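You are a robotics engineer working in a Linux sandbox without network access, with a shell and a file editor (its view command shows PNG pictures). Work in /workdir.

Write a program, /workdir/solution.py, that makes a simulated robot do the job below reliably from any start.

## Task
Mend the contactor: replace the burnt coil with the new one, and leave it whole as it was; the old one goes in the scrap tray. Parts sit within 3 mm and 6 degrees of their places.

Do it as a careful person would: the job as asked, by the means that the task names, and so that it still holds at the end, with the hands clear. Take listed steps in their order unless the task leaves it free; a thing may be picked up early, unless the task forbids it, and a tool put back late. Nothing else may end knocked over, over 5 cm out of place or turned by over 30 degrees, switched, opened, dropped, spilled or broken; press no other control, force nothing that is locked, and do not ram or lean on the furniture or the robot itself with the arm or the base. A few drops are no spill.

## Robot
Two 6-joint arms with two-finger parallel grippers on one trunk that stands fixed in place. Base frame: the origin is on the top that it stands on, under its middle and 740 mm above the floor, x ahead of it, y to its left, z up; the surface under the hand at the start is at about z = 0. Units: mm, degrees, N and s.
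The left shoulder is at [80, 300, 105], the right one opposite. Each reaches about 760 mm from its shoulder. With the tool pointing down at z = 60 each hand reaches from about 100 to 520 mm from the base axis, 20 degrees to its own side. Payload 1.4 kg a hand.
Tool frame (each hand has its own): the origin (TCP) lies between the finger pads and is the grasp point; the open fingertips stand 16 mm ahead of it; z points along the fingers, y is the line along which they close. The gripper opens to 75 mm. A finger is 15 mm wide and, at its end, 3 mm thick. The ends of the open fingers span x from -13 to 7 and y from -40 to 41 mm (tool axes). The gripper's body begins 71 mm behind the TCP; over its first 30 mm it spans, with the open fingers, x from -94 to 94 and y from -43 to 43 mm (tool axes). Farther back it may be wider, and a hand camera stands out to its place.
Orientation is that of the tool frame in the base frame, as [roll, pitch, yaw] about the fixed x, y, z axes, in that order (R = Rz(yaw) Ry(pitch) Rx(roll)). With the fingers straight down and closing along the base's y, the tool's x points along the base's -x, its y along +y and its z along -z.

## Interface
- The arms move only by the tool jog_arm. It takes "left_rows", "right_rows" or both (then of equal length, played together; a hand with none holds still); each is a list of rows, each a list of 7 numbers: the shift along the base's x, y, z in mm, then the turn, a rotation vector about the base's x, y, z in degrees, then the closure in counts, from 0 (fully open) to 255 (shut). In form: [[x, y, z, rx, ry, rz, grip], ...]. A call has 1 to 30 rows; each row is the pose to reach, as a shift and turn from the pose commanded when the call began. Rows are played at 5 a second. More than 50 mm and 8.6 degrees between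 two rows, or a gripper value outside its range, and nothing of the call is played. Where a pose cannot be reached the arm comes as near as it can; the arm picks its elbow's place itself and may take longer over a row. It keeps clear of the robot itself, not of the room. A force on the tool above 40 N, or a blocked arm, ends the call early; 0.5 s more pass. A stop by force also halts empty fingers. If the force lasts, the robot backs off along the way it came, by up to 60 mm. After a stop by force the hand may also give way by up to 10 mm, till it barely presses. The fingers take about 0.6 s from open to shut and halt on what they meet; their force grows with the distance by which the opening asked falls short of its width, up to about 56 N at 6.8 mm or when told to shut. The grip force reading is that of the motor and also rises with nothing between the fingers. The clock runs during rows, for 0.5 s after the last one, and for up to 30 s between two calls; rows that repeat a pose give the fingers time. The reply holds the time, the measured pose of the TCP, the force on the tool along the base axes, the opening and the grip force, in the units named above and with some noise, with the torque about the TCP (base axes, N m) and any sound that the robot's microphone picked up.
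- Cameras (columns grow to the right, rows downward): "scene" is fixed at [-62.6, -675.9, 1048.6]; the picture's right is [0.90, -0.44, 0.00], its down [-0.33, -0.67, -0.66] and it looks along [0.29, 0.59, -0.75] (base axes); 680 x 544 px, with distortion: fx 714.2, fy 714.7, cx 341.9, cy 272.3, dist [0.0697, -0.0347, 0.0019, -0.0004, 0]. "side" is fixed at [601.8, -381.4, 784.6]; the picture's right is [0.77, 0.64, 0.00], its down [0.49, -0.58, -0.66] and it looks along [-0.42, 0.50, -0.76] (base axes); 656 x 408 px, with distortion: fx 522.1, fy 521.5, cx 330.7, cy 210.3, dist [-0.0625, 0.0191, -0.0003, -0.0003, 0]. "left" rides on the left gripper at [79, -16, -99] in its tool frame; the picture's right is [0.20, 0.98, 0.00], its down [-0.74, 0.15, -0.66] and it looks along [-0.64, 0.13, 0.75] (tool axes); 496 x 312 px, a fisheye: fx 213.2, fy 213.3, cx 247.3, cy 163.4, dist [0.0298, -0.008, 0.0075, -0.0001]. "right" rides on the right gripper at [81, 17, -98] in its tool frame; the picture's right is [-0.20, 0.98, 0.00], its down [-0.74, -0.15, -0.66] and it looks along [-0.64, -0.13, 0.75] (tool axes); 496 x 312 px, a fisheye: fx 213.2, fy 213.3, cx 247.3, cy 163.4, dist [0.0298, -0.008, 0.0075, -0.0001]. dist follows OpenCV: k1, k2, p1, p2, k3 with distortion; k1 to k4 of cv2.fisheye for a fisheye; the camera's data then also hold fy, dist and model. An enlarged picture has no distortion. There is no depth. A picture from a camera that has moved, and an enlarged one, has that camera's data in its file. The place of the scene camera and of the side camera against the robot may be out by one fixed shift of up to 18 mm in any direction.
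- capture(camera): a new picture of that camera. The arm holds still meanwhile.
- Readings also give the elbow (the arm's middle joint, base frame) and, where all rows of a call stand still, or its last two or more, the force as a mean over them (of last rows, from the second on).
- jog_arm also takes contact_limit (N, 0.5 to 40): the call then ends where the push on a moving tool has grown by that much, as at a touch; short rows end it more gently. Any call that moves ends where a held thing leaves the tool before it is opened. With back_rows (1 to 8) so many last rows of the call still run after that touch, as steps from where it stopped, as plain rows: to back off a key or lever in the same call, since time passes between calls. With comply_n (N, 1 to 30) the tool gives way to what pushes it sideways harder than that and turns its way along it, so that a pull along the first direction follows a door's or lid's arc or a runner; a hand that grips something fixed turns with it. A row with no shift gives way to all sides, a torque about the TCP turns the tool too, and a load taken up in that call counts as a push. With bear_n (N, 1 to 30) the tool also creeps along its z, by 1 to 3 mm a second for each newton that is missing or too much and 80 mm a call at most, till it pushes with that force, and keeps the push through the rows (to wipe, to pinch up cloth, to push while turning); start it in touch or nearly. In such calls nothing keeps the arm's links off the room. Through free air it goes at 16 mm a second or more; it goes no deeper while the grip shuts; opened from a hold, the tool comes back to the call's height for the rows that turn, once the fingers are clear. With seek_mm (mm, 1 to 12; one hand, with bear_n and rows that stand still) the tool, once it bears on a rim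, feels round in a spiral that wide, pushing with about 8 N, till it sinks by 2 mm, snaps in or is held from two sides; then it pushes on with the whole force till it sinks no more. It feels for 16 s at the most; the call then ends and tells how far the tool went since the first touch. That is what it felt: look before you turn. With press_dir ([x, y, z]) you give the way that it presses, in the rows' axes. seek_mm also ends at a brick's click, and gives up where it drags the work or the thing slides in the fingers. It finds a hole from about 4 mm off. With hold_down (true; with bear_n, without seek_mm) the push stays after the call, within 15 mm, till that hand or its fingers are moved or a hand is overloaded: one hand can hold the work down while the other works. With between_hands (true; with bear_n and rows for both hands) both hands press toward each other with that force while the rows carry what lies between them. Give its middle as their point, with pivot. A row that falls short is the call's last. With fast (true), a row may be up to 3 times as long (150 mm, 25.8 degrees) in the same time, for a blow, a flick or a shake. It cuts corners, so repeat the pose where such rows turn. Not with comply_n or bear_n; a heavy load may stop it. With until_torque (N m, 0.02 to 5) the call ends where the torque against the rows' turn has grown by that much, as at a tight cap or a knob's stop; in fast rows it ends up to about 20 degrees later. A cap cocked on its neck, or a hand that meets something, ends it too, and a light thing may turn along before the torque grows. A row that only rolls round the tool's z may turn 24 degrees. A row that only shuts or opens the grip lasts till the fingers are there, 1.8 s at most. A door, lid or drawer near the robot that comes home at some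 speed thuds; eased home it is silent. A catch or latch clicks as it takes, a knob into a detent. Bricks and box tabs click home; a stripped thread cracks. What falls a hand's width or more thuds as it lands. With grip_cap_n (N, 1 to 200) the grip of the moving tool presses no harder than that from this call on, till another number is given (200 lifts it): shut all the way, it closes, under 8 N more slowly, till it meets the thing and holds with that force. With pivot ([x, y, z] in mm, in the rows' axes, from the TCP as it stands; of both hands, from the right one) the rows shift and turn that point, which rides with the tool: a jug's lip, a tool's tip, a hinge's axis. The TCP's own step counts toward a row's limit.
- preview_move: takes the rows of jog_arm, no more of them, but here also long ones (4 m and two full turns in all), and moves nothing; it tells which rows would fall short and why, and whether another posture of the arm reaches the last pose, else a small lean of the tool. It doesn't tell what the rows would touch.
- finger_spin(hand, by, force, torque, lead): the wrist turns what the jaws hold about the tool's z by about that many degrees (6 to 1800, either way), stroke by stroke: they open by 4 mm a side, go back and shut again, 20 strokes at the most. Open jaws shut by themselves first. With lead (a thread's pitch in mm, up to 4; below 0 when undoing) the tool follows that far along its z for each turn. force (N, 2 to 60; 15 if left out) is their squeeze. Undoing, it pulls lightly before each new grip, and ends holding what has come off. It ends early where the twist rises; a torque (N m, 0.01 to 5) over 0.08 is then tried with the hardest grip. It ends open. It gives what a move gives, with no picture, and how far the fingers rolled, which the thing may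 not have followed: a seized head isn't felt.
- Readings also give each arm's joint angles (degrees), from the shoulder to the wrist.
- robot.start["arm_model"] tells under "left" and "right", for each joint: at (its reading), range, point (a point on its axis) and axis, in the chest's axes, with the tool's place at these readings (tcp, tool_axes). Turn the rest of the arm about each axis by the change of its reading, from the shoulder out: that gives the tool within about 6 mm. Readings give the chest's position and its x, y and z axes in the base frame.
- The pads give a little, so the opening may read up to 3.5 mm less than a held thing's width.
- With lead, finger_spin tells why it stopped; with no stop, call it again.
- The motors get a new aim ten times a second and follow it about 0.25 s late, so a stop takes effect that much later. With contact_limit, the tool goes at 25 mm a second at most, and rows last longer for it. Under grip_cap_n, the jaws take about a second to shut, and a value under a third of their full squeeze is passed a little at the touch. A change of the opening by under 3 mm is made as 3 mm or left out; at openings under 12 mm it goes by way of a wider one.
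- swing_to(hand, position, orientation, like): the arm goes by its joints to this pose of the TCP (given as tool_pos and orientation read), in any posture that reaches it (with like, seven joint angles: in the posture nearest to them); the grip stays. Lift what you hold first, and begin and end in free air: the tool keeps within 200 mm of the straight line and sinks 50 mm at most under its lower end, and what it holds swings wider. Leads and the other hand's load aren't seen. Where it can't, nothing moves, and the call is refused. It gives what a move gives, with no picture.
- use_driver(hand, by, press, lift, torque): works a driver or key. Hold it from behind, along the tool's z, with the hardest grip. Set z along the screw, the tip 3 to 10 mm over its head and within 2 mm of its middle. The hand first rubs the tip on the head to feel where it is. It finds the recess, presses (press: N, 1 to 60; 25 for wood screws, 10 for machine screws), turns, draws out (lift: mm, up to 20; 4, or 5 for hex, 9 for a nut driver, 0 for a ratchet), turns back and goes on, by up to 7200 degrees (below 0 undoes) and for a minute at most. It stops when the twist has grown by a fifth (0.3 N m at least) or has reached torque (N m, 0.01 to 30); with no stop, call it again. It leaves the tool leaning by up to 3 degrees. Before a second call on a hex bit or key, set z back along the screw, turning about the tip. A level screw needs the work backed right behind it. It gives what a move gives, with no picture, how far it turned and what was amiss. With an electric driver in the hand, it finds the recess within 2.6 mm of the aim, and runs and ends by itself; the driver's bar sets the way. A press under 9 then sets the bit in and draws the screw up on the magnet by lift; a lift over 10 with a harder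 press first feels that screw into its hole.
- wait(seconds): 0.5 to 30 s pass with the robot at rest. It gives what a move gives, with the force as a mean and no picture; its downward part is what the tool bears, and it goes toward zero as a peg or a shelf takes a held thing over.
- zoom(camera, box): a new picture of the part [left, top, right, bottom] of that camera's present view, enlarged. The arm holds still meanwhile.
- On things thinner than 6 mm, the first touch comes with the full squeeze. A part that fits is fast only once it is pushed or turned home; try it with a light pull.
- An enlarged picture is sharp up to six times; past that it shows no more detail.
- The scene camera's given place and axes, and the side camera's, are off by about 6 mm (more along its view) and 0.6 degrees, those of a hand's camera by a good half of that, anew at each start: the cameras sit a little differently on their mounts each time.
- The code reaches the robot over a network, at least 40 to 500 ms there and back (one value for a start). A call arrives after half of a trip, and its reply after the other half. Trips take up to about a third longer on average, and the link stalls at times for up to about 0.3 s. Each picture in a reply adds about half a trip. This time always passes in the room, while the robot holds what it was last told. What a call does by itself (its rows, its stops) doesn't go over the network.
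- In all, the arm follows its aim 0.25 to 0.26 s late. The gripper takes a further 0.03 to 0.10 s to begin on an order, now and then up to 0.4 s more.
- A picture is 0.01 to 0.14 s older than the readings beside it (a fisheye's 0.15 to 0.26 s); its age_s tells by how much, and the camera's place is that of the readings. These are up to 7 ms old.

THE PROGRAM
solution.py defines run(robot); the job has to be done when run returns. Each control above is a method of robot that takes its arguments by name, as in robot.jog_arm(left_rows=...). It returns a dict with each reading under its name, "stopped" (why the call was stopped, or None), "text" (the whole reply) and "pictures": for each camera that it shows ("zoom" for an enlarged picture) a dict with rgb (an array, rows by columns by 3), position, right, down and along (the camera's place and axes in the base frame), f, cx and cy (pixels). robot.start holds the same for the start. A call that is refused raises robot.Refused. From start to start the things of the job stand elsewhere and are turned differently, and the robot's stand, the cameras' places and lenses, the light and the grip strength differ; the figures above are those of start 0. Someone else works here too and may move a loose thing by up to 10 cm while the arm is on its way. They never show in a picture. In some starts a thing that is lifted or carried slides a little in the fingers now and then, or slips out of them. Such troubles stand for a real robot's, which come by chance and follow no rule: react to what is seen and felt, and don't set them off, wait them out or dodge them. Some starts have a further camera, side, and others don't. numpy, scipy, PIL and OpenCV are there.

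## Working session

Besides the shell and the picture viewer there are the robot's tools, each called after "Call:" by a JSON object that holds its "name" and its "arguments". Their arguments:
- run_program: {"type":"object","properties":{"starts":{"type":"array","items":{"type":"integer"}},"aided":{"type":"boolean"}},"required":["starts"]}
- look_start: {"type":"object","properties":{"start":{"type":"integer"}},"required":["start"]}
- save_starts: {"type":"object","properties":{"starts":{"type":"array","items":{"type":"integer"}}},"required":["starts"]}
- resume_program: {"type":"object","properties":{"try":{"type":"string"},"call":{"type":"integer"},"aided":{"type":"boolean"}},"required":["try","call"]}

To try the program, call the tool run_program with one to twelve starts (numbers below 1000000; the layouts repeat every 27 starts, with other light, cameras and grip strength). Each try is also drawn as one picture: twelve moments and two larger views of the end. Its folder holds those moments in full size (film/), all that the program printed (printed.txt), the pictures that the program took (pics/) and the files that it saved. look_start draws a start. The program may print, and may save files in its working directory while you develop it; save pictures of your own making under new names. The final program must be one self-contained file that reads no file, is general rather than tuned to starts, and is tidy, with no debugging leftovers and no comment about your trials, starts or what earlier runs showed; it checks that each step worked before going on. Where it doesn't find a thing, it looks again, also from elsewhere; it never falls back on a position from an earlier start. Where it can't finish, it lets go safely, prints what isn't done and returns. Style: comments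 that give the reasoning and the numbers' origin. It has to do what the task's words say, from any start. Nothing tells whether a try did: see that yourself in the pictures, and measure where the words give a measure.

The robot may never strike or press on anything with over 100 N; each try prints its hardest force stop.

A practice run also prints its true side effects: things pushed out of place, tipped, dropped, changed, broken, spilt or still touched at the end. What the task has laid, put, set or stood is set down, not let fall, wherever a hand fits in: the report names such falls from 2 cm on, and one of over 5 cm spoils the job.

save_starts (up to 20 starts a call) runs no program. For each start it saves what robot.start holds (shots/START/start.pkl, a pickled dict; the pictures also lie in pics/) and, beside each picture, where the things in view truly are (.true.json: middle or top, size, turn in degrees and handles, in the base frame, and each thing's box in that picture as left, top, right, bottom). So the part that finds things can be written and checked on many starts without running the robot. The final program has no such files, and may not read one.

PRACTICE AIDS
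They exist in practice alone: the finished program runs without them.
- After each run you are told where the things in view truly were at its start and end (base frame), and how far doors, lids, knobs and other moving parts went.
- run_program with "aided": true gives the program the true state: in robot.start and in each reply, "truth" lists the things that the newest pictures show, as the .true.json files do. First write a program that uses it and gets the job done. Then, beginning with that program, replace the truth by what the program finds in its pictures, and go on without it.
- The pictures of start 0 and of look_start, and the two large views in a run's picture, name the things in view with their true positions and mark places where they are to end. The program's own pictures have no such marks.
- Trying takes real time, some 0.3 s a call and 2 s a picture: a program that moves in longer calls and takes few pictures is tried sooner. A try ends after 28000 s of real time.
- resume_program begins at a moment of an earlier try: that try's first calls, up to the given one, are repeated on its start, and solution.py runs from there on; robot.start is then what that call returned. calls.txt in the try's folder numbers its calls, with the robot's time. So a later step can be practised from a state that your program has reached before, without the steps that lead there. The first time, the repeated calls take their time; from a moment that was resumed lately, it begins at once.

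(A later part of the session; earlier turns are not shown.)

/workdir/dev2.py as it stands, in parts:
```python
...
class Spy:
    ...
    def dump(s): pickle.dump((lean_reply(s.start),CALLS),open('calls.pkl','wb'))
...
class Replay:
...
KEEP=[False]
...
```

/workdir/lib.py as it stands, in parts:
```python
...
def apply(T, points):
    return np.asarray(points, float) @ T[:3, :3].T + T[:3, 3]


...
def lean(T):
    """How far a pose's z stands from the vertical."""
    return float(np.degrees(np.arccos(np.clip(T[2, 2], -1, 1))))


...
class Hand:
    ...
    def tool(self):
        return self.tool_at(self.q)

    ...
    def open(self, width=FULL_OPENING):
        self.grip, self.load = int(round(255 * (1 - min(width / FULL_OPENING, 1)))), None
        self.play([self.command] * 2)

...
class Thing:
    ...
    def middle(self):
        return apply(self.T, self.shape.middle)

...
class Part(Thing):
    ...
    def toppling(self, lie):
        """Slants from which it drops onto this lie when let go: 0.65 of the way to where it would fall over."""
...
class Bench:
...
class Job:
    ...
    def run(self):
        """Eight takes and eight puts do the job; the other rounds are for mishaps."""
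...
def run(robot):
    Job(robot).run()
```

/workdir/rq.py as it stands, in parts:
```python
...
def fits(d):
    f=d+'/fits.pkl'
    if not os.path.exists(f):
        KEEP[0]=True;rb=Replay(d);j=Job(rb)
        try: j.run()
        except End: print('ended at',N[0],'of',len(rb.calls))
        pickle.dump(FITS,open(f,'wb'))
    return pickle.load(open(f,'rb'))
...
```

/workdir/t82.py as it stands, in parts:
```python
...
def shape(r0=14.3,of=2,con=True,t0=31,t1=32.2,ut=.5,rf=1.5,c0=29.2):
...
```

View /workdir/v/a.png

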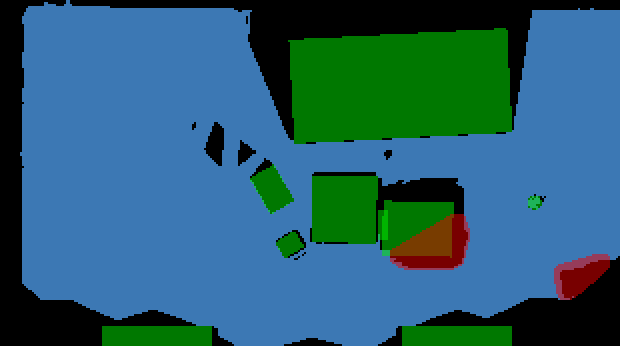

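```bash
cd /workdir && awk -F'[][]' '$2>=97' runs/042_start172/log.txt | grep 'taking\|leaving\|!!\|> find\|lower\|shov\|in seat\|> unload' | cut -c1-190 | head -150; sed -n 1,113p src/b_models.py | grep -n -A14 "^CARRIER"
```

```text
[98]   leaving table [358. 484.   0.   0.   0.  30.] q=[-32.  14. 108.  41.  89.  -1.] hold=[ -5.8   0.   36.5   0.3 -14.9   0.2]
[99] !! jog_arm stopped in row 15 (left hand): the held thing left the tool; the commanded pose is now the measured one ['heard: thud']
[99] !! TROUBLE in carry: stopped in row 15 (left hand): the held thing left the tool; the commanded pose is now the measured one
[102] > find carrier t=216.1
[104]   taking left spring q=[ 30.   9. 107.  48.  92.  16.] grasp=[ -5.   1.  22.  -2. -15. -15.] w=30 (30, 25, 50)
[104]   in seat spring True [ 0.  0.  0.  0.  0. -0.]
[114]   leaving table [334. 484.   0.   0.   0.  30.] q=[-34.  11. 115.  39.  84. -17.] hold=[ -6.7   1.5  24.6  -1.6 -14.6 -13.5]
[129]   lower 25.0 held=True z -0.3 F [1.3 0.8 1. ]
[132]   taking left burnt coil q=[ 32.   7. 115.  39.  98.  32.] grasp=[ -6.   0.  24.   0. -20.   0.] w=46 (35, 55, 66)
[132]   in seat burnt coil True [ 0.  0.  0.  0.  0. -0.]
[145]   leaving tray [ 315. -109.    6.   -0.   -0.  -90.] q=[ 56.  39.  72.  50.  77. -33.] hold=[ -6.1   0.2  23.2   0.4 -19.2  -1.2]
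[157]   lower 25.0 held=True z 6.3 F [ 2.6 -1.6  0.2]
[160]   taking right new coil q=[ 66.  41.  74.  50.  60. -59.] grasp=[ -7.   0.  22.   0. -35.   0.] w=46 (35, 15, 66)
[182]   leaving seat [350. 131.  20.   0.   0.   1.] q=[ 63.  47.  58.  56. 122.  56.] hold=[ -6.6  -0.1  23.4  -0.2 -34.9  -0.2]
[208]   lower 6.3 held=False z 42.7 F [-0.2 -1.4 -1.2]
[215]   lower 7.0 held=True z 20.0 F [ 0.4  0.9 -1. ]
[219]   in seat new coil True [ 0.4  0.5  0.  -0.3  0.1  0.4]
[219]   taking left spring q=[-35.  12. 116.  37.  83. -18.] grasp=[ -5.   1.  22.  -2. -15. -15.] w=30 (30, 15, 50)
[234]   in seat new coil True [ 0.4  0.5  0.  -0.3  0.1  0.4]
[234]   leaving seat [350. 131.  48.   0.   0.   1.] q=[ 30.  10. 106.  49.  91.  15.] hold=[ -5.5   1.4  21.6  -1.9 -13.7 -16.1]
[240]   in seat new coil True [-0.1  0.5  0.5 -0.4  0.3  0.5]
[249]   lower 3.0 held=False z 50.9 F [ 1.1 -0.7  0.2]
[255]   in seat new coil True [-0.1  0.5  0.5 -0.4  0.3  0.5]
[255]   in seat spring True [ 0.9 -0.8  0.5 -1.   0.6  0. ]
[255]   taking left carrier q=[  8.   6. 124.  23.  95.  14.] grasp=[  7.   0.  30.   0. 135.   0.] w=40 (60, 30, 53)
[266]   in seat new coil True [-0.1  0.5  0.5 -0.4  0.3  0.5]
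[266]   in seat spring True [ 0.9 -0.8  0.5 -1.   0.6  0. ]
[266]   leaving table [183.  46.  36.  58. -80.  14.] q=[ 42.  24. 114.  67.  51.  92.] hold=[  7.3   0.1  29.7  -0.3 135.4  -0.2]
[280]   lower 25.0 held=True z 36.2 F [ 0.5  0.1 -2.3]
[283] > find carrier t=592.8
[285]   in seat new coil True [-0.1  0.5  0.5 -0.4  0.3  0.5]
[285]   in seat spring True [ 0.9 -0.8  0.5 -1.   0.6  0. ]
[285]   taking right carrier q=[ 77.  17. 107.  56.  90.  26.] grasp=[  -2.    0.   24.   -0. -130.   -0.] w=40 (65, 35, 60)
[300]   in seat new coil True [-0.1  0.5  0.5 -0.4  0.3  0.5]
[300]   in seat spring True [ 0.9 -0.8  0.5 -1.   0.6  0. ]
[300]   leaving table [176. -18.  36. -83.  86.  98.] q=[ 56.  20. 106.  54.  52. -46.] hold=[  -1.7   -0.    23.9   -0.6 -130.4   -1.5]
[312]   lower 25.0 held=True z 37.8 F [ 0.2  0.4 -1.3]
[315] > find carrier t=703.8
[318]   in seat new coil True [-0.1  0.5  0.5 -0.4  0.3  0.5]
[318]   in seat spring True [ 0.9 -0.8  0.5 -1.   0.6  0. ]
[318]   taking right carrier q=[ 81.  28.  93.  67.  96. -39.] grasp=[  -3.    0.   25.   -0. -120.   -0.] w=40 (65, 15, 60)
[342]   in seat new coil True [-0.1  0.5  0.5 -0.4  0.3  0.5]
[342]   in seat spring True [ 0.9 -0.8  0.5 -1.   0.6  0. ]
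[342]   leaving table [164.   3.  32. -47.  92.  88.] q=[ 56.  15. 115.  34.  53. -13.] hold=[  -1.7   -0.    25.2   -0.4 -119.5   -0.8]
[351]   lower 25.0 held=True z 35.7 F [ 0.8 -0.1 -0.8]
[354] > find carrier t=809.5
[356]   in seat new coil True [-0.1  0.5  0.5 -0.4  0.3  0.5]
[356]   in seat spring True [ 0.9 -0.8  0.5 -1.   0.6  0. ]
[356]   taking right carrier q=[ 78.   8. 116.  38. 108.  93.] grasp=[   0.    5.    9. -119.  119.   16.] w=62 (45, 10, 75)
[377]   in seat new coil True [-0.1  0.5  0.5 -0.4  0.3  0.5]
[377]   in seat spring True [ 0.9 -0.8  0.5 -1.   0.6  0. ]
[377]   leaving table [166.  28.  50. 180.   5.   0.] q=[ 71.  14. 108.  45.  85. -21.] hold=[   0.1    4.3    9.6 -119.5  118.4   16.8]
[387]   lower 25.0 held=True z 53.5 F [-0.4  0.2 -1.9]
[390]   in seat new coil True [-0.1  0.5  0.5 -0.4  0.3  0.5]
[390]   in seat spring True [ 0.9 -0.8  0.5 -1.   0.6  0. ]
[390]   taking left carrier q=[47. 35. 97. 74. 59. 44.] grasp=[  1.  -0.  24. 169.  -0.  62.] w=40 (50, 15, 60)
[406]   in seat new coil True [-0.1  0.5  0.5 -0.4  0.3  0.5]
[406]   in seat spring True [ 0.9 -0.8  0.5 -1.   0.6  0. ]
[406]   leaving table [172. -20.  36.  78. -63.  36.] q=[ 56.  14. 118.  27.  43. -26.] hold=[   2.    -0.    23.3 -169.1   -0.1  -61.4]
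[416]   lower 25.0 held=True z 39.4 F [-2.5  1.9 -2.1]
[419] > find carrier t=1032.5
[431]   in seat new coil True [-0.1  0.5  0.5 -0.4  0.3  0.5]
[431]   in seat spring True [ 0.9 -0.8  0.5 -1.   0.6  0. ]
[431]   taking left carrier q=[ 79.  27.  92.  58.  86. -46.] grasp=[  2.  -0.  24. 163.  -0.  76.] w=40 (65, 10, 60)
[454]   in seat new coil True [-0.1  0.5  0.5 -0.4  0.3  0.5]
[454]   in seat spring True [ 0.9 -0.8  0.5 -1.   0.6  0. ]
[454]   leaving table [172.   4.  36.  78. -63.  36.] q=[ 56.  16. 112.  43.  48. -33.] hold=[   1.1    0.    23.7 -162.7   -0.1  -76. ]
[463]   lower 25.0 held=True z 40.4 F [ 1.1  0.  -1.6]
[466] > find carrier t=1180.8
[469]   in seat new coil True [-0.1  0.5  0.5 -0.4  0.3  0.5]
[469]   in seat spring True [ 0.9 -0.8  0.5 -1.   0.6  0. ]
[469]   taking left carrier q=[ 80.  24.  97.  60.  90. -44.] grasp=[  3.  -0.  24. 160.  -0.  83.] w=40 (65, 10, 60)
[489]   in seat new coil True [-0.1  0.5  0.5 -0.4  0.3  0.5]
[489]   in seat spring True [ 0.9 -0.8  0.5 -1.   0.6  0. ]
[489]   leaving table [172.  52.  36.  78. -63.  36.] q=[ 53.  13. 115.  50.  51. -40.] hold=[  2.6   0.   25.3 159.8  -0.3  82.7]
[498]   lower 25.0 held=True z 41.3 F [ 0.8 -0.1 -0.9]
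[501] > find carrier t=1283.3
[505]   in seat new coil True [-0.1  0.5  0.5 -0.4  0.3  0.5]
[505]   in seat spring True [ 0.9 -0.8  0.5 -1.   0.6  0. ]
[505]   taking left carrier q=[ 80.  26.  97.  67.  94. -30.] grasp=[  4.  -0.  25. 152.  -0.  97.] w=40 (65, 10, 60)
[519]   in seat new coil True [-0.1  0.5  0.5 -0.4  0.3  0.5]
[519]   in seat spring True [ 0.9 -0.8  0.5 -1.   0.6  0. ]
[519]   leaving table [159.   4.  36.  96. -42.  58.] q=[ 58.  15. 112.  41.  60.  -5.] hold=[   2.6    0.1   24.8 -151.1   -0.5  -97.4]
[528]   lower 25.0 held=True z 43.0 F [-0.9  1.6 -0.9]
[531] > find carrier t=1371.0
[535]   in seat new coil True [-0.1  0.5  0.5 -0.4  0.3  0.5]
[535]   in seat spring True [ 0.9 -0.8  0.5 -1.   0.6  0. ]
[535]   taking left carrier q=[74. 30. 87. 64. 88. -5.] grasp=[  3.  -0.  24. 160.  -0.  83.] w=40 (65, 10, 60)
[549]   in seat new coil True [-0.1  0.5  0.5 -0.4  0.3  0.5]
[549]   in seat spring True [ 0.9 -0.8  0.5 -1.   0.6  0. ]
[549]   leaving table [172.  52.  36.  78. -63.  36.] q=[ 53.  12. 116.  49.  52. -39.] hold=[   2.4    0.    24.8 -158.8   -0.6  -82.5]
[558]   lower 25.0 held=True z 44.1 F [-2.5  1.3 -1.9]
[561] > find carrier t=1464.2
[567]   in seat new coil True [-0.1  0.5  0.5 -0.4  0.3  0.5]
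[567]   in seat spring True [ 0.9 -0.8  0.5 -1.   0.6  0. ]
[567]   taking right carrier q=[73. 27. 95. 68. 90. -1.] grasp=[  -3.    0.   25.   -0. -120.   -0.] w=40 (65, 15, 60)
[584]   in seat new coil True [-0.1  0.5  0.5 -0.4  0.3  0.5]
[584]   in seat spring True [ 0.9 -0.8  0.5 -1.   0.6  0. ]
[584]   leaving table [164. -45.  36. -54.  97.  79.] q=[ 55.  10. 118.  43.  59. -18.] hold=[  -2.3    0.    24.    -0.1 -119.7   -0.2]
[595]   lower 25.0 held=True z 38.4 F [-0.8 -0.5 -1.9]
[598] > find carrier t=1581.4
[601]   in seat new coil True [-0.1  0.5  0.5 -0.4  0.3  0.5]
[601]   in seat spring True [ 0.9 -0.8  0.5 -1.   0.6  0. ]
[601]   taking right carrier q=[ 50.  21. 111.  54.  57.  47.] grasp=[   0.    0.    7.  110. -110.   30.] w=62 (40, 25, 75)
[607] !! TROUBLE in steer: the work is not seen
[609] > find carrier t=1627.2
[611]   in seat new coil True [-0.1  0.5  0.5 -0.4  0.3  0.5]
[611]   in seat spring True [ 0.9 -0.8  0.5 -1.   0.6  0. ]
[611]   taking right carrier q=[ 74.  32.  88.  71.  91. -10.] grasp=[  -3.    0.   25.   -0. -120.   -0.] w=40 (65, 15, 60)
[626]   in seat new coil True [-0.1  0.5  0.5 -0.4  0.3  0.5]
[626]   in seat spring True [ 0.9 -0.8  0.5 -1.   0.6  0. ]
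[626]   leaving table [164.   3.  32. -47.  92.  88.] q=[ 56.  15. 116.  33.  53. -13.] hold=[  -1.7   -0.    24.6   -0.7 -119.9   -0.8]
[636]   lower 25.0 held=True z 34.6 F [ 0.4 -0.7 -1.5]
[639] > find carrier t=1716.3
102:CARRIER = Shape(carrier_solids())
103-NEW_COIL = Shape(coil_solids(WHITE, COPPER, YELLOW, (200, 165, 60)))
104-OLD_COIL = Shape(coil_solids((115, 80, 58), (55, 52, 52), (175, 120, 55), BLACK))
105-SPRING = Helix(13.8, 0.95, 20, 5, 0.7, STEEL)
106-TRAY = Shape(tray_solids(), step=3)
107-WHOLE = Shape(BASE.solids + [solid.placed(shift(0, 0, 24)) for solid in COVER.solids])
108-LEAFLET = Shape([Solid([(x, y, z) for x, z in ((-97, 0), (97, 0), (30, 265)) for y in both(210)], WHITE, False)])
109-# The robot's own mast and the plates under its arms, with 10 mm to spare.
110-STAND = Shape([disc(0, 0, 58, (0, 90), BLACK), disc(0, 0, 40, (90, 900), BLACK)]
111-              + [block((10, 110), side(s, 190, 410), (0, 20), BLACK) for s in (-1, 1)], step=100)
112-
113-
```

View /workdir/runs/042_start172/film.png

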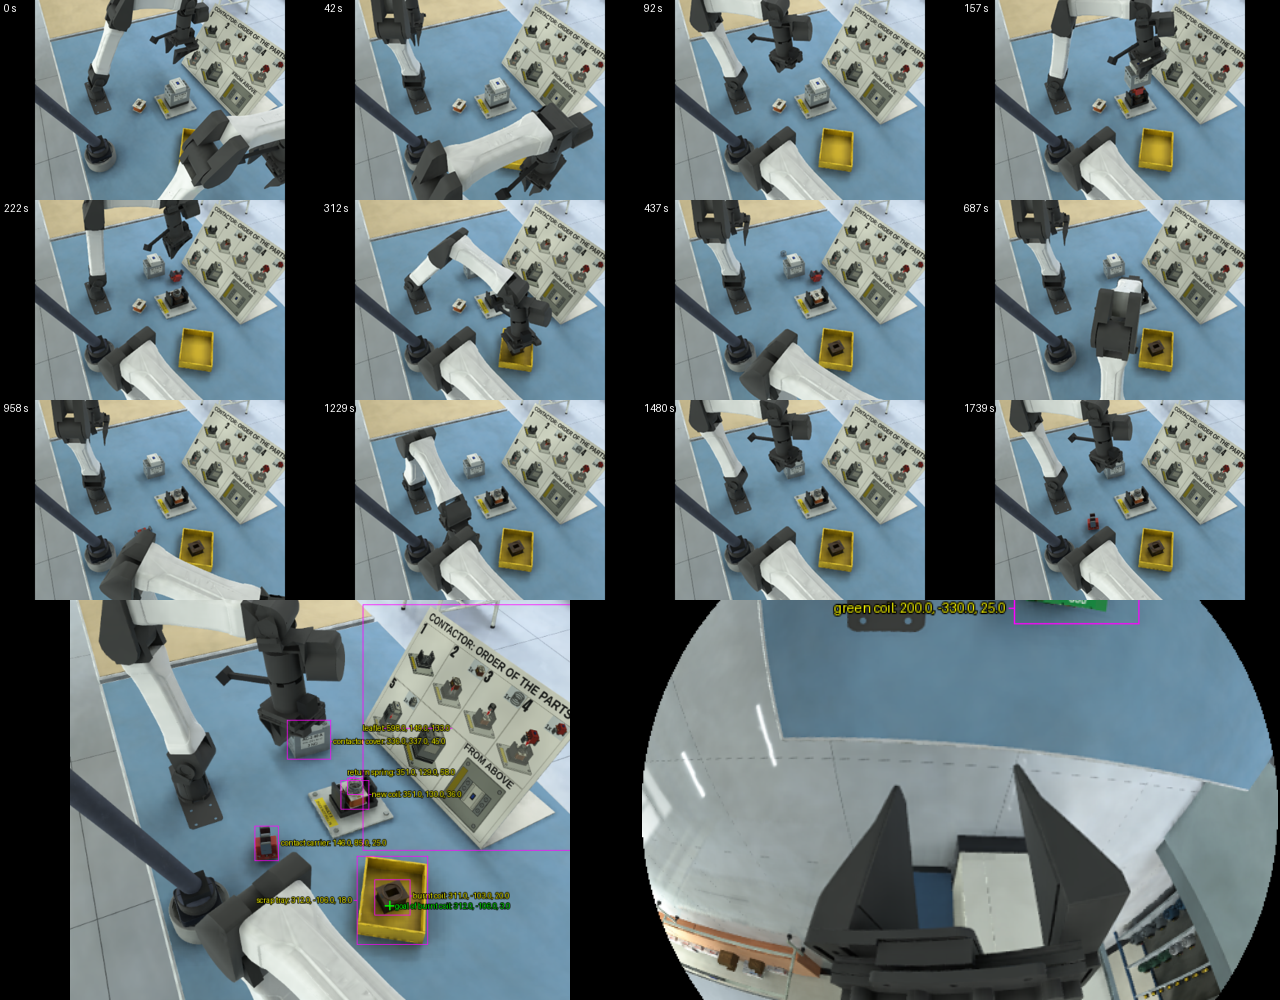

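```bash
cd /workdir && sed -n 1,101p src/b_models.py; cat > t90.py <<'E'
from dev2 import *
b=Bench()
for p in (b.carrier,b.cover,b.new,b.spring):
    print(p.name,p.shape.middle)
    for r in p.rests:
        c=apply(r,p.shape.hull);f=c[c[:,2]<0.2]
        print('  up',r[2,:3].round(2),'lean',round(lean(r)),'h',c[:,2].max().round(),'mid',apply(r,p.shape.middle)[2].round(1),'margin',ConvexHull(f[:,:2]).equations[:,2].max().round(1) if len(f)>2 else None,'topple',[t[2,:3].round(2).tolist() for t in p.toppling(r)])
E
python3 t90.py
```

```text
# ----------------------------------------------------------------------------------------------
# The things of the job. Sizes are measured from enlarged pictures of the parts (to about 0.3 mm);
# colours are how they look in even light. Each part's origin is the middle of its foot, z up, and
# x runs as in the contactor, whose fault label lies towards -x.
# ----------------------------------------------------------------------------------------------

MAT = (105, 150, 185)
PLATE, YELLOW, BLACK, GREY, WHITE = (205, 205, 205), (225, 205, 60), (58, 58, 62), (160, 168, 178), (235, 235, 232)
IRON, RED, COPPER, BLUE, FINGER = (85, 95, 105), (215, 65, 60), (175, 85, 35), (60, 80, 220), (70, 70, 72)
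STEEL, TAB = (140, 144, 148), (150, 35, 15)  # the carrier's copper tabs mirror its red block
WIRES = (78, 96, 108)  # the spring from afar, where its wire, its shade and the mat run together
PRINT = 0.05  # a label is a very thin solid
TRAY_FLOOR = 5


def base_solids():
    """The bolted plate with the housing's lower half: rim, two guide walls, the fixed core."""
    solids = [block((-75, 60), both(65), (0, 8), PLATE, top=1.5),
              block((-70, -52), both(40), (8, 8 + PRINT), YELLOW),
              block(both(41.7), both(27.5), (8, 20), BLACK),
              block(both(6), both(10), (20, 46), IRON, top=1.5)]
    for s in (-1, 1):
        solids += [block(side(s, 39, 42), both(28), (20, 24), BLACK),
                   block(both(39), side(s, 25, 28), (20, 24), BLACK),
                   block(side(s, 32.5, 38.5), both(24.5), (20, 64), BLACK, top=2),
                   block(side(s, 24, 31), both(10), (20, 46), IRON)]
        solids += [block(side(s, 26, 32.5), side(t, 10.6, 14.6), (20, 64), BLACK, top=1.4) for t in (-1, 1)]
    return solids


def cover_solids():
    solids = [block(both(42), both(28), (0, 70), GREY, top=0.8),
              block(both(22.5), both(28), (70, 89), WHITE, top=0.8),
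              block(both(5.5), both(8), (89, 89 + PRINT), BLACK)]
    for s in (-1, 1):
        solids += [block(side(s, 42, 42 + PRINT), (y - 5, y + 5), (52, 60), BLACK) for y in (-17, 0, 17)]
        solids += [disc(s * 32.5, y, 5.75, (70, 70 + PRINT), BLACK) for y in (-17, 0, 17)]
        solids += [block(both(28), side(s, 28, 28 + PRINT), (23.5, 55.5), PLATE)]
    return solids


def carrier_solids():
    solids = [block(both(31), both(9.5), (14, 22.8), IRON),
              block(both(5.5), both(9.5), (0, 14), IRON, foot=2),
              block(both(16), both(20), (14.3, 46), RED, top=1.5, foot=1.5),
              block(both(3.5), both(5.8), (46, 50), BLUE, top=0.5)]
    for s in (-1, 1):
        solids += [block(side(s, 24, 31), both(9.5), (0, 14), IRON, foot=1.5)]
        for y in (-13.5, 0, 13.5):
            solids += [block(side(s, 16, 27), (y - 4, y + 4), (31, 32.2), TAB), disc(s * 22.7, y, 3, (29.2, 31), PLATE)]
    return solids


def coil_solids(bobbin, winding, label, terminal):
    a = np.radians(np.arange(25) * 15)
    solids = [block(both(19), both(23), z, bobbin) for z in ((0, 3), (25, 28))]
    solids += [Solid([(s * (12.1 + 6.5 * np.cos(t)), r * (15.2 + 6.5 * np.sin(t)), z)
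                      for s in (-1, 1) for r in (-1, 1) for t in a[:7:2] for z in (3, 25)], winding)]
    solids += [block(both(6.6), both(10.6), z, 0.45 * np.array(bobbin)) for z in ((28, 28 + PRINT), (-PRINT, 0))]
    solids += [Solid([(r * np.cos(t), r * np.sin(t), z) for t in a[k:k + 2] for r in (16, 18.2) for z in (28, 31)],
                     bobbin) for k in range(24)]
    for s in (-1, 1):
        solids += [block(side(s, 18.6, 18.6 + PRINT), both(10), (9, 20), label),
                   block(both(4), side(s, 18.2, 22), (28, 28.3), terminal)]
    return solids


def tray_solids():
    solids = [block(both(66), both(51), (0, TRAY_FLOOR), YELLOW)]
    for s in (-1, 1):
        solids += [block(side(s, 66, 70), both(55), (0, 35), YELLOW), block(both(66), side(s, 51, 55), (0, 35), YELLOW)]
    return solids


@lru_cache(maxsize=None)
def finger_shape(width):
    """Both fingers in the tool's frame at this opening. The pad's end runs from x = -7.5 to 4.6."""
    def section(s, z, thick):
        k, pad = (16 - z) / 51, width / 2 + 0.03 * (16 - z)
        front, back = 4.6 + 2.3 * k, -7.5 - 40.3 * k
        return [(front, s * pad, z), (back, s * pad, z), (front, s * (pad + thick), z),
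                (back / 2, s * (pad + thick / 2), z)]
    solids = [Solid(section(s, *a) + section(s, *b), FINGER) for s in (-1, 1)
              for a, b in (((16, 3.6), (-10, 6.3)), ((-10, 6.3), (-45, 18.1)))]
    for s in (-1, 1):
        root = section(s, -45, 18.1) + section(s, -55, 23) + section(s, -66, 20)
        heel = [(-98, s * (width / 2 + y), z) for y in (2, 23) for z in (-52, -66)]
        solids += [Solid(root, FINGER), Solid([p for p in root if p[0] < 0] + heel, FINGER)]
    solids.append(block((-94, 0), both(45), (-101, -66), FINGER, outlined=False))
    return Shape(solids, keep=lambda p: (p[:, 2] > -36) & (np.abs(p[:, 2] + 10) > 0.01))


@lru_cache(maxsize=None)
def finger_points(width):
    """Points along the fingers' edges, every 4 mm towards the tips and every 12 mm at the roots."""
    points = Shape(finger_shape(width).solids, step=4).points
    return points[(points[:, 2] > -44) | (np.arange(len(points)) % 3 == 0)]


BASE = Shape(base_solids())
COVER = Shape(cover_solids())
carrier [ 0.  0. 25.]
  up [0. 0. 1.] lean 0 h 50.0 mid 25.0 margin -8.0 topple [[-0.53, 0.0, 0.85], [0.0, -0.2, 0.98], [0.53, 0.0, 0.85], [0.0, 0.2, 0.98]]
  up [-0.  1. -0.] lean 90 h 40.0 mid 20.0 margin -9.2 topple [[-0.42, 0.91, -0.0], [-0.0, 0.88, -0.48], [0.42, 0.91, -0.0], [-0.0, 0.96, 0.28]]
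  up [ 0. -1.  0.] lean 90 h 40.0 mid 20.0 margin -9.2 topple [[-0.42, -0.91, 0.0], [0.0, -0.88, -0.48], [0.42, -0.91, 0.0], [0.0, -0.96, 0.28]]
  up [ 0.  0. -1.] lean 180 h 50.0 mid 25.0 margin -3.0 topple [[-0.08, 0.0, -1.0], [0.0, -0.14, -0.99], [0.08, 0.0, -1.0], [0.0, 0.14, -0.99]]
  up [-0.89 -0.45  0.  ] lean 90 h 64.0 mid 32.0 margin -1.7 topple [[-0.86, -0.51, 0.0], [-0.89, -0.44, -0.14], [-0.94, -0.35, 0.0], [-0.82, -0.41, 0.4]]
  up [ 0.89  0.45 -0.  ] lean 90 h 64.0 mid 32.0 margin -1.7 topple [[0.94, 0.35, -0.0], [0.89, 0.44, -0.14], [0.86, 0.51, -0.0], [0.82, 0.41, 0.4]]
  up [-0.89  0.45  0.  ] lean 90 h 64.0 mid 32.0 margin -1.7 topple [[-0.94, 0.35, 0.0], [-0.89, 0.44, -0.14], [-0.86, 0.51, 0.0], [-0.82, 0.41, 0.4]]
  up [ 0.89 -0.45 -0.  ] lean 90 h 64.0 mid 32.0 margin -1.7 topple [[0.86, -0.51, -0.0], [0.89, -0.44, -0.14], [0.94, -0.35, -0.0], [0.82, -0.41, 0.4]]
  up [-0.    0.81  0.59] lean 54 h 49.0 mid 21.6 margin -4.4 topple [[-0.59, 0.65, 0.48], [-0.0, 0.88, 0.48], [0.59, 0.65, 0.48], [-0.0, 0.55, 0.84]]
  up [ 0.   -0.81  0.59] lean 54 h 49.0 mid 21.6 margin -4.4 topple [[-0.59, -0.65, 0.48], [0.0, -0.88, 0.48], [0.59, -0.65, 0.48], [0.0, -0.55, 0.84]]
  up [ 0.75 -0.   -0.67] lean 132 h 64.0 mid 24.9 margin -6.0 topple [[0.67, -0.43, -0.6], [0.67, 0.43, -0.6]]
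  up [-0.75  0.   -0.67] lean 132 h 64.0 mid 24.9 margin -6.0 topple [[-0.67, -0.43, -0.6], [-0.67, 0.43, -0.6]]
cover [ 0.    0.   44.52]
  up [0. 0. 1.] lean 0 h 89.0 mid 44.5 margin -28.0 topple [[-0.47, 0.0, 0.88], [0.0, -0.36, 0.93], [0.47, 0.0, 0.88], [0.0, 0.36, 0.93]]
  up [ 1. -0. -0.] lean 90 h 84.0 mid 42.1 margin -24.7 topple [[0.93, -0.37, -0.0], [0.94, -0.0, -0.34], [0.93, 0.37, -0.0], [0.86, -0.0, 0.5]]
  up [ 0. -1.  0.] lean 90 h 56.0 mid 28.1 margin -42.0 topple [[-0.6, -0.8, 0.0], [0.0, -0.8, -0.61], [0.6, -0.8, 0.0], [0.0, -0.79, 0.61]]
  up [-1.  0.  0.] lean 90 h 84.0 mid 42.1 margin -24.7 topple [[-0.93, -0.37, 0.0], [-0.94, 0.0, -0.34], [-0.93, 0.37, 0.0], [-0.86, 0.0, 0.5]]
  up [ 0.  0. -1.] lean 180 h 89.0 mid 44.5 margin -21.7 topple [[-0.29, 0.0, -0.96], [0.0, -0.35, -0.94], [0.29, 0.0, -0.96], [0.0, 0.35, -0.94]]
  up [-0.  1. -0.] lean 90 h 56.0 mid 28.1 margin -42.0 topple [[-0.6, 0.8, -0.0], [-0.0, 0.8, -0.61], [0.6, 0.8, -0.0], [-0.0, 0.79, 0.61]]
  up [-0.7   0.   -0.72] lean 136 h 108.0 mid 47.0 margin -12.9 topple [[-0.66, -0.34, -0.67], [-0.66, 0.34, -0.67]]
  up [ 0.7  -0.   -0.72] lean 136 h 108.0 mid 47.0 margin -12.9 topple [[0.66, -0.34, -0.67], [0.66, 0.34, -0.67]]
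new coil [ 0.    0.   15.47]
  up [0. 0. 1.] lean 0 h 31.0 mid 15.5 margin -19.0 topple [[-0.55, 0.0, 0.84], [0.0, -0.59, 0.8], [0.55, 0.0, 0.84], [0.0, 0.59, 0.8]]
  up [ 0. -1.  0.] lean 90 h 46.0 mid 23.0 margin -12.5 topple [[-0.43, -0.9, 0.0], [0.0, -0.95, -0.32], [0.43, -0.9, 0.0], [0.0, -0.93, 0.38]]
  up [ 1. -0. -0.] lean 90 h 38.0 mid 19.0 margin -12.5 topple [[0.84, -0.54, -0.0], [0.93, -0.0, -0.37], [0.84, 0.54, -0.0], [0.9, -0.0, 0.43]]
  up [-1.  0.  0.] lean 90 h 38.0 mid 19.0 margin -12.5 topple [[-0.84, -0.54, 0.0], [-0.93, 0.0, -0.37], [-0.84, 0.54, 0.0], [-0.9, 0.0, 0.43]]
  up [-0.  1. -0.] lean 90 h 46.0 mid 23.0 margin -12.5 topple [[-0.43, 0.9, -0.0], [-0.0, 0.95, -0.32], [0.43, 0.9, -0.0], [-0.0, 0.93, 0.38]]
  up [ 0.  0. -1.] lean 180 h 31.0 mid 15.5 margin -18.0 topple [[-0.53, 0.0, -0.85], [0.0, -0.53, -0.85], [0.53, 0.0, -0.85], [0.0, 0.53, -0.85]]
spring [ 0.  0. 10.]
  up [0. 0. 1.] lean 0 h 20.0 mid 10.0 margin -14.5 topple [[-0.59, 0.0, 0.81], [0.0, -0.59, 0.81], [0.59, 0.0, 0.81], [0.0, 0.59, 0.81]]
  up [-0.98 -0.2   0.  ] lean 90 h 29.0 mid 14.5 margin -2.9 topple [[-0.95, -0.32, 0.0], [-0.91, -0.18, -0.38], [-1.0, -0.07, 0.0], [-0.91, -0.18, 0.38]]
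  up [ 0.98  0.2  -0.  ] lean 90 h 29.0 mid 14.5 margin -2.9 topple [[1.0, 0.07, -0.0], [0.91, 0.18, -0.38], [0.95, 0.32, -0.0], [0.91, 0.18, 0.38]]
  up [-0.2  -0.98  0.  ] lean 90 h 29.0 mid 14.5 margin -2.9 topple [[-0.32, -0.95, 0.0], [-0.18, -0.91, -0.38], [-0.07, -1.0, 0.0], [-0.18, -0.91, 0.38]]
  up [-0.2   0.98 -0.  ] lean 90 h 29.0 mid 14.5 margin -2.9 topple [[-0.32, 0.95, -0.0], [-0.18, 0.91, -0.38], [-0.07, 1.0, -0.0], [-0.18, 0.91, 0.38]]
  up [ 0.56  0.83 -0.  ] lean 90 h 29.0 mid 14.5 margin -2.9 topple [[0.45, 0.9, -0.0], [0.51, 0.77, -0.38], [0.66, 0.75, -0.0], [0.51, 0.77, 0.38]]
  up [-0.83  0.56  0.  ] lean 90 h 29.0 mid 14.5 margin -2.9 topple [[-0.9, 0.45, 0.0], [-0.77, 0.51, -0.38], [-0.75, 0.66, 0.0], [-0.77, 0.51, 0.38]]
  up [ 0.56 -0.83 -0.  ] lean 90 h 29.0 mid 14.5 margin -2.9 topple [[0.45, -0.9, -0.0], [0.51, -0.77, -0.38], [0.66, -0.75, -0.0], [0.51, -0.77, 0.38]]
```

```bash
cd /workdir && cat > t91.py <<'E'
from dev2 import *
import lib
ev=[]
_r=Job.release
def rel(self,hand,*a):
    p=hand.load;T=hand.tool@hand.hold;print(N[0],'release',p.name,'up',T[2,:3].round(2),'at',apply(T,p.shape.middle).round(),'low',apply(T,p.shape.hull)[:,2].min().round(1),'closing',hand.tool[:3,1].round(2),'in part',inv(hand.hold)[:3,1].round(2),a,flush=True);return _r(self,hand,*a)
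Job.release=rel
_t=Job.take
def tk(self,p,place):
    print(N[0],'   take',p.name,'up',p.T[2,:3].round(2),'at',p.middle.round(),flush=True);return _t(self,p,place)
Job.take=tk
KEEP[0]=True
rb=Replay('runs/042_start172');j=Job(rb)
try: j.run()
except End: print('ended at',N[0])
pickle.dump([f for f in FITS if f['name']=='CARRIER' and f['q']>0.55],open('runs/042_start172/fits.pkl','wb'))
b=j.bench
pickle.dump(([(t.T,t.known) for t in b.things],b.bare,b.clutter,[(h.error,h.arm.limits,h.mount) for h in j.hands]),open(f'v/state172.pkl','wb'))
E
time timeout 570 python3 t91.py
```

```text
49    take cover up [0. 0. 1.] at [350. 131.  69.]
80 release cover up [-0.04 -0.01  1.  ] at [332. 340.  46.] low -0.1 closing [0.01 1.   0.  ] in part [0.01 1.   0.01] (75, np.int64(60))
83    take carrier up [0. 0. 1.] at [350. 131.  79.]
104    take spring up [0. 0. 1.] at [350. 131.  58.]
129 release spring up [-0.04  0.    1.  ] at [333. 484.  10.] low -0.8 closing [-0.28  0.96 -0.  ] in part [0.23 0.97 0.  ] (49, np.int64(25))
132    take burnt coil up [0. 0. 1.] at [350. 131.  35.]
157 release burnt coil up [-0.01 -0.01  1.  ] at [ 312. -105.   22.] low 5.9 closing [ 1.   -0.03 -0.  ] in part [0.02 1.   0.01] (66, np.int64(40))
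160    take new coil up [0. 0. 1.] at [198. 165.  17.]
216 release new coil up [-0.  0.  1.] at [350. 132.  36.] low 20.1 closing [-0.02  1.   -0.01] in part [-0.01  1.   -0.01] (66, np.int64(35))
219    take spring up [ 0.   -0.01  1.  ] at [333. 484.   9.]
252 release spring up [ 0.   -0.01  1.  ] at [352. 132.  59.] low 48.6 closing [ 0.25  0.97 -0.01] in part [0.26 0.96 0.01] (49, np.int64(30))
255    take carrier up [ 0.32 -0.   -0.95] at [406. 261.  25.]
280 release carrier up [ 0.86  0.5  -0.11] at [162.  27.  34.] low 0.8 closing [-0.66  0.57  0.5 ] in part [-0.  1. -0.] (59, np.int64(60))
285    take carrier up [-0.77  0.02 -0.63] at [101.  -6.  26.]
312 release carrier up [-0.87  0.46 -0.17] at [168.   4.  34.] low 0.8 closing [-0.84 -0.3   0.45] in part [0.01 1.   0.01] (59, np.int64(65))
318    take carrier up [-0.78 -0.   -0.63] at [152.   7.  27.]
351 release carrier up [-0.85  0.53 -0.01] at [164.  26.  35.] low 3.1 closing [-0.85  0.1   0.52] in part [0.01 1.   0.01] (59, np.int64(65))
356    take carrier up [-0.33  0.01 -0.94] at [144.  67.  29.]
387 release carrier up [-0.01  0.02 -1.  ] at [164.  24.  28.] low 3.3 closing [-1.   -0.05  0.01] in part [-1.   -0.01  0.  ] (75, np.int64(40))
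390    take carrier up [ 0.01 -0.01 -1.  ] at [164.  24.  28.]
416 release carrier up [ 0.87  0.47 -0.14] at [165. -44.  36.] low 3.1 closing [ 0.87 -0.15 -0.47] in part [-0. -1.  0.] (59, np.int64(65))
431    take carrier up [ 0.77 -0.01 -0.63] at [158. -51.  28.]
463 release carrier up [ 0.87  0.47 -0.15] at [166. -19.  37.] low 3.8 closing [ 0.87 -0.14 -0.46] in part [ 0.   -1.   -0.01] (59, np.int64(65))
469    take carrier up [ 0.77  0.   -0.63] at [154. -21.  29.]
498 release carrier up [ 0.87  0.46 -0.16] at [166.  27.  37.] low 4.6 closing [ 0.88 -0.14 -0.46] in part [-0. -1. -0.] (59, np.int64(65))
505    take carrier up [ 0.77  0.   -0.63] at [150.  19.  30.]
528 release carrier up [ 0.88  0.46 -0.16] at [167. -18.  39.] low 6.4 closing [ 0.84  0.31 -0.45] in part [ 0. -1.  0.] (59, np.int64(65))
535    take carrier up [ 0.78  0.01 -0.62] at [158. -31.  32.]
558 release carrier up [ 0.88  0.46 -0.15] at [167.  28.  40.] low 7.7 closing [ 0.88 -0.14 -0.44] in part [ 0.01 -1.   -0.01] (59, np.int64(65))
567    take carrier up [-0.77  0.   -0.64] at [141. -19.  27.]
595 release carrier up [-0.87  0.46 -0.19] at [166. -21.  34.] low 1.0 closing [-0.87  0.17  0.46] in part [0. 1. 0.] (59, np.int64(65))
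601    take carrier up [-0.32  0.   -0.95] at [157.   2.  26.]
611    take carrier up [-0.77  0.01 -0.63] at [156.   0.  27.]
real	9m30.011s
user	11m17.487s
sys	0m21.707s
```

```bash
cd /workdir && grep -n "FAIR, \|^FAIR\|^GOOD\|^SURE\|^CERTAIN" src/c_vision.py; for f in runs/04[12]_start*/log.txt runs/039_start*/log.txt; do grep -A4 "carry True" $f | grep "fit TRAY" | sed "s|^|$f |" ; done | awk '{print $1,$2,$5,$6,$8,$9,$10,$11}' | cut -c6-120 | sort -k3 | head -14; cat ed.py; cat v/devsol.py; cat build.py
```

```text
6:GOOD, FAIR, SURE, CERTAIN = 0.45, 0.55, 0.7, 0.82
042_start150/log.txt [249] q=0.57 n=313 d=[-5.6 16.6 0.5 0.4
041_start149/log.txt [164] q=0.83 n=456 d=[ 4.3 3.2 0.3
039_start122/log.txt [157] q=0.87 n=414 d=[ 1.8 2.6 -2.2
042_start167/log.txt [151] q=0.91 n=375 d=[ 5.1 -1.1 -1.4
039_start140/log.txt [142] q=0.93 n=353 d=[ 4.2 -1.3 -0.3
042_start164/log.txt [167] q=0.93 n=355 d=[ 5.2 -2. -2.5
042_start170/log.txt [160] q=0.95 n=410 d=[-1. 2.2 -1.3 0.6
042_start127/log.txt [166] q=0.95 n=412 d=[ 1.6 -0.8 0.4
041_start148/log.txt [169] q=0.96 n=393 d=[ 1.3 -1.9 0.9
041_start145/log.txt [346] q=0.96 n=404 d=[-4.6 -0.6 -1. -0.4
041_start152/log.txt [158] q=0.96 n=418 d=[-1.8 4.5 0.5 0.8
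042_start145/log.txt [161] q=0.97 n=394 d=[ 4.6 1.3 -2.2
041_start151/log.txt [164] q=0.97 n=402 d=[ 4.4 1.1 -1.3
041_start153/log.txt [175] q=0.97 n=407 d=[ 1.3 -0.4 0.3
def sub(f,a,b):
    f='/workdir/src/'+f;s=open(f).read();assert s.count(a)==1,(f,s.count(a),a);open(f,'w').write(s.replace(a,b))
def cut(f,a,b,new):
    """replaces from marker a up to marker b"""
    f='/workdir/src/'+f;s=open(f).read();assert s.count(a)==1,(f,s.count(a),a);i=s.index(a);j=s.index(b,i+1) if b else len(s);open(f,'w').write(s[:i]+new+s[j:])
import sys;sys.path.insert(0,'/workdir')
from dev2 import *
def run(robot):
    spy=Spy(robot)
    try: Job(spy).run()
    except End: print('CUT by the dev watchdog')
    finally: spy.dump();log('real',time.time()-spy.t0,'cpu',time.process_time())
import glob,sys
txt=''.join(open(f).read() for f in sorted(glob.glob('/workdir/src/*.py')))
open('/workdir/lib.py','w').write(txt)
if len(sys.argv)>1: open('/workdir/solution.py','w').write(txt.rstrip()+'\n')
```

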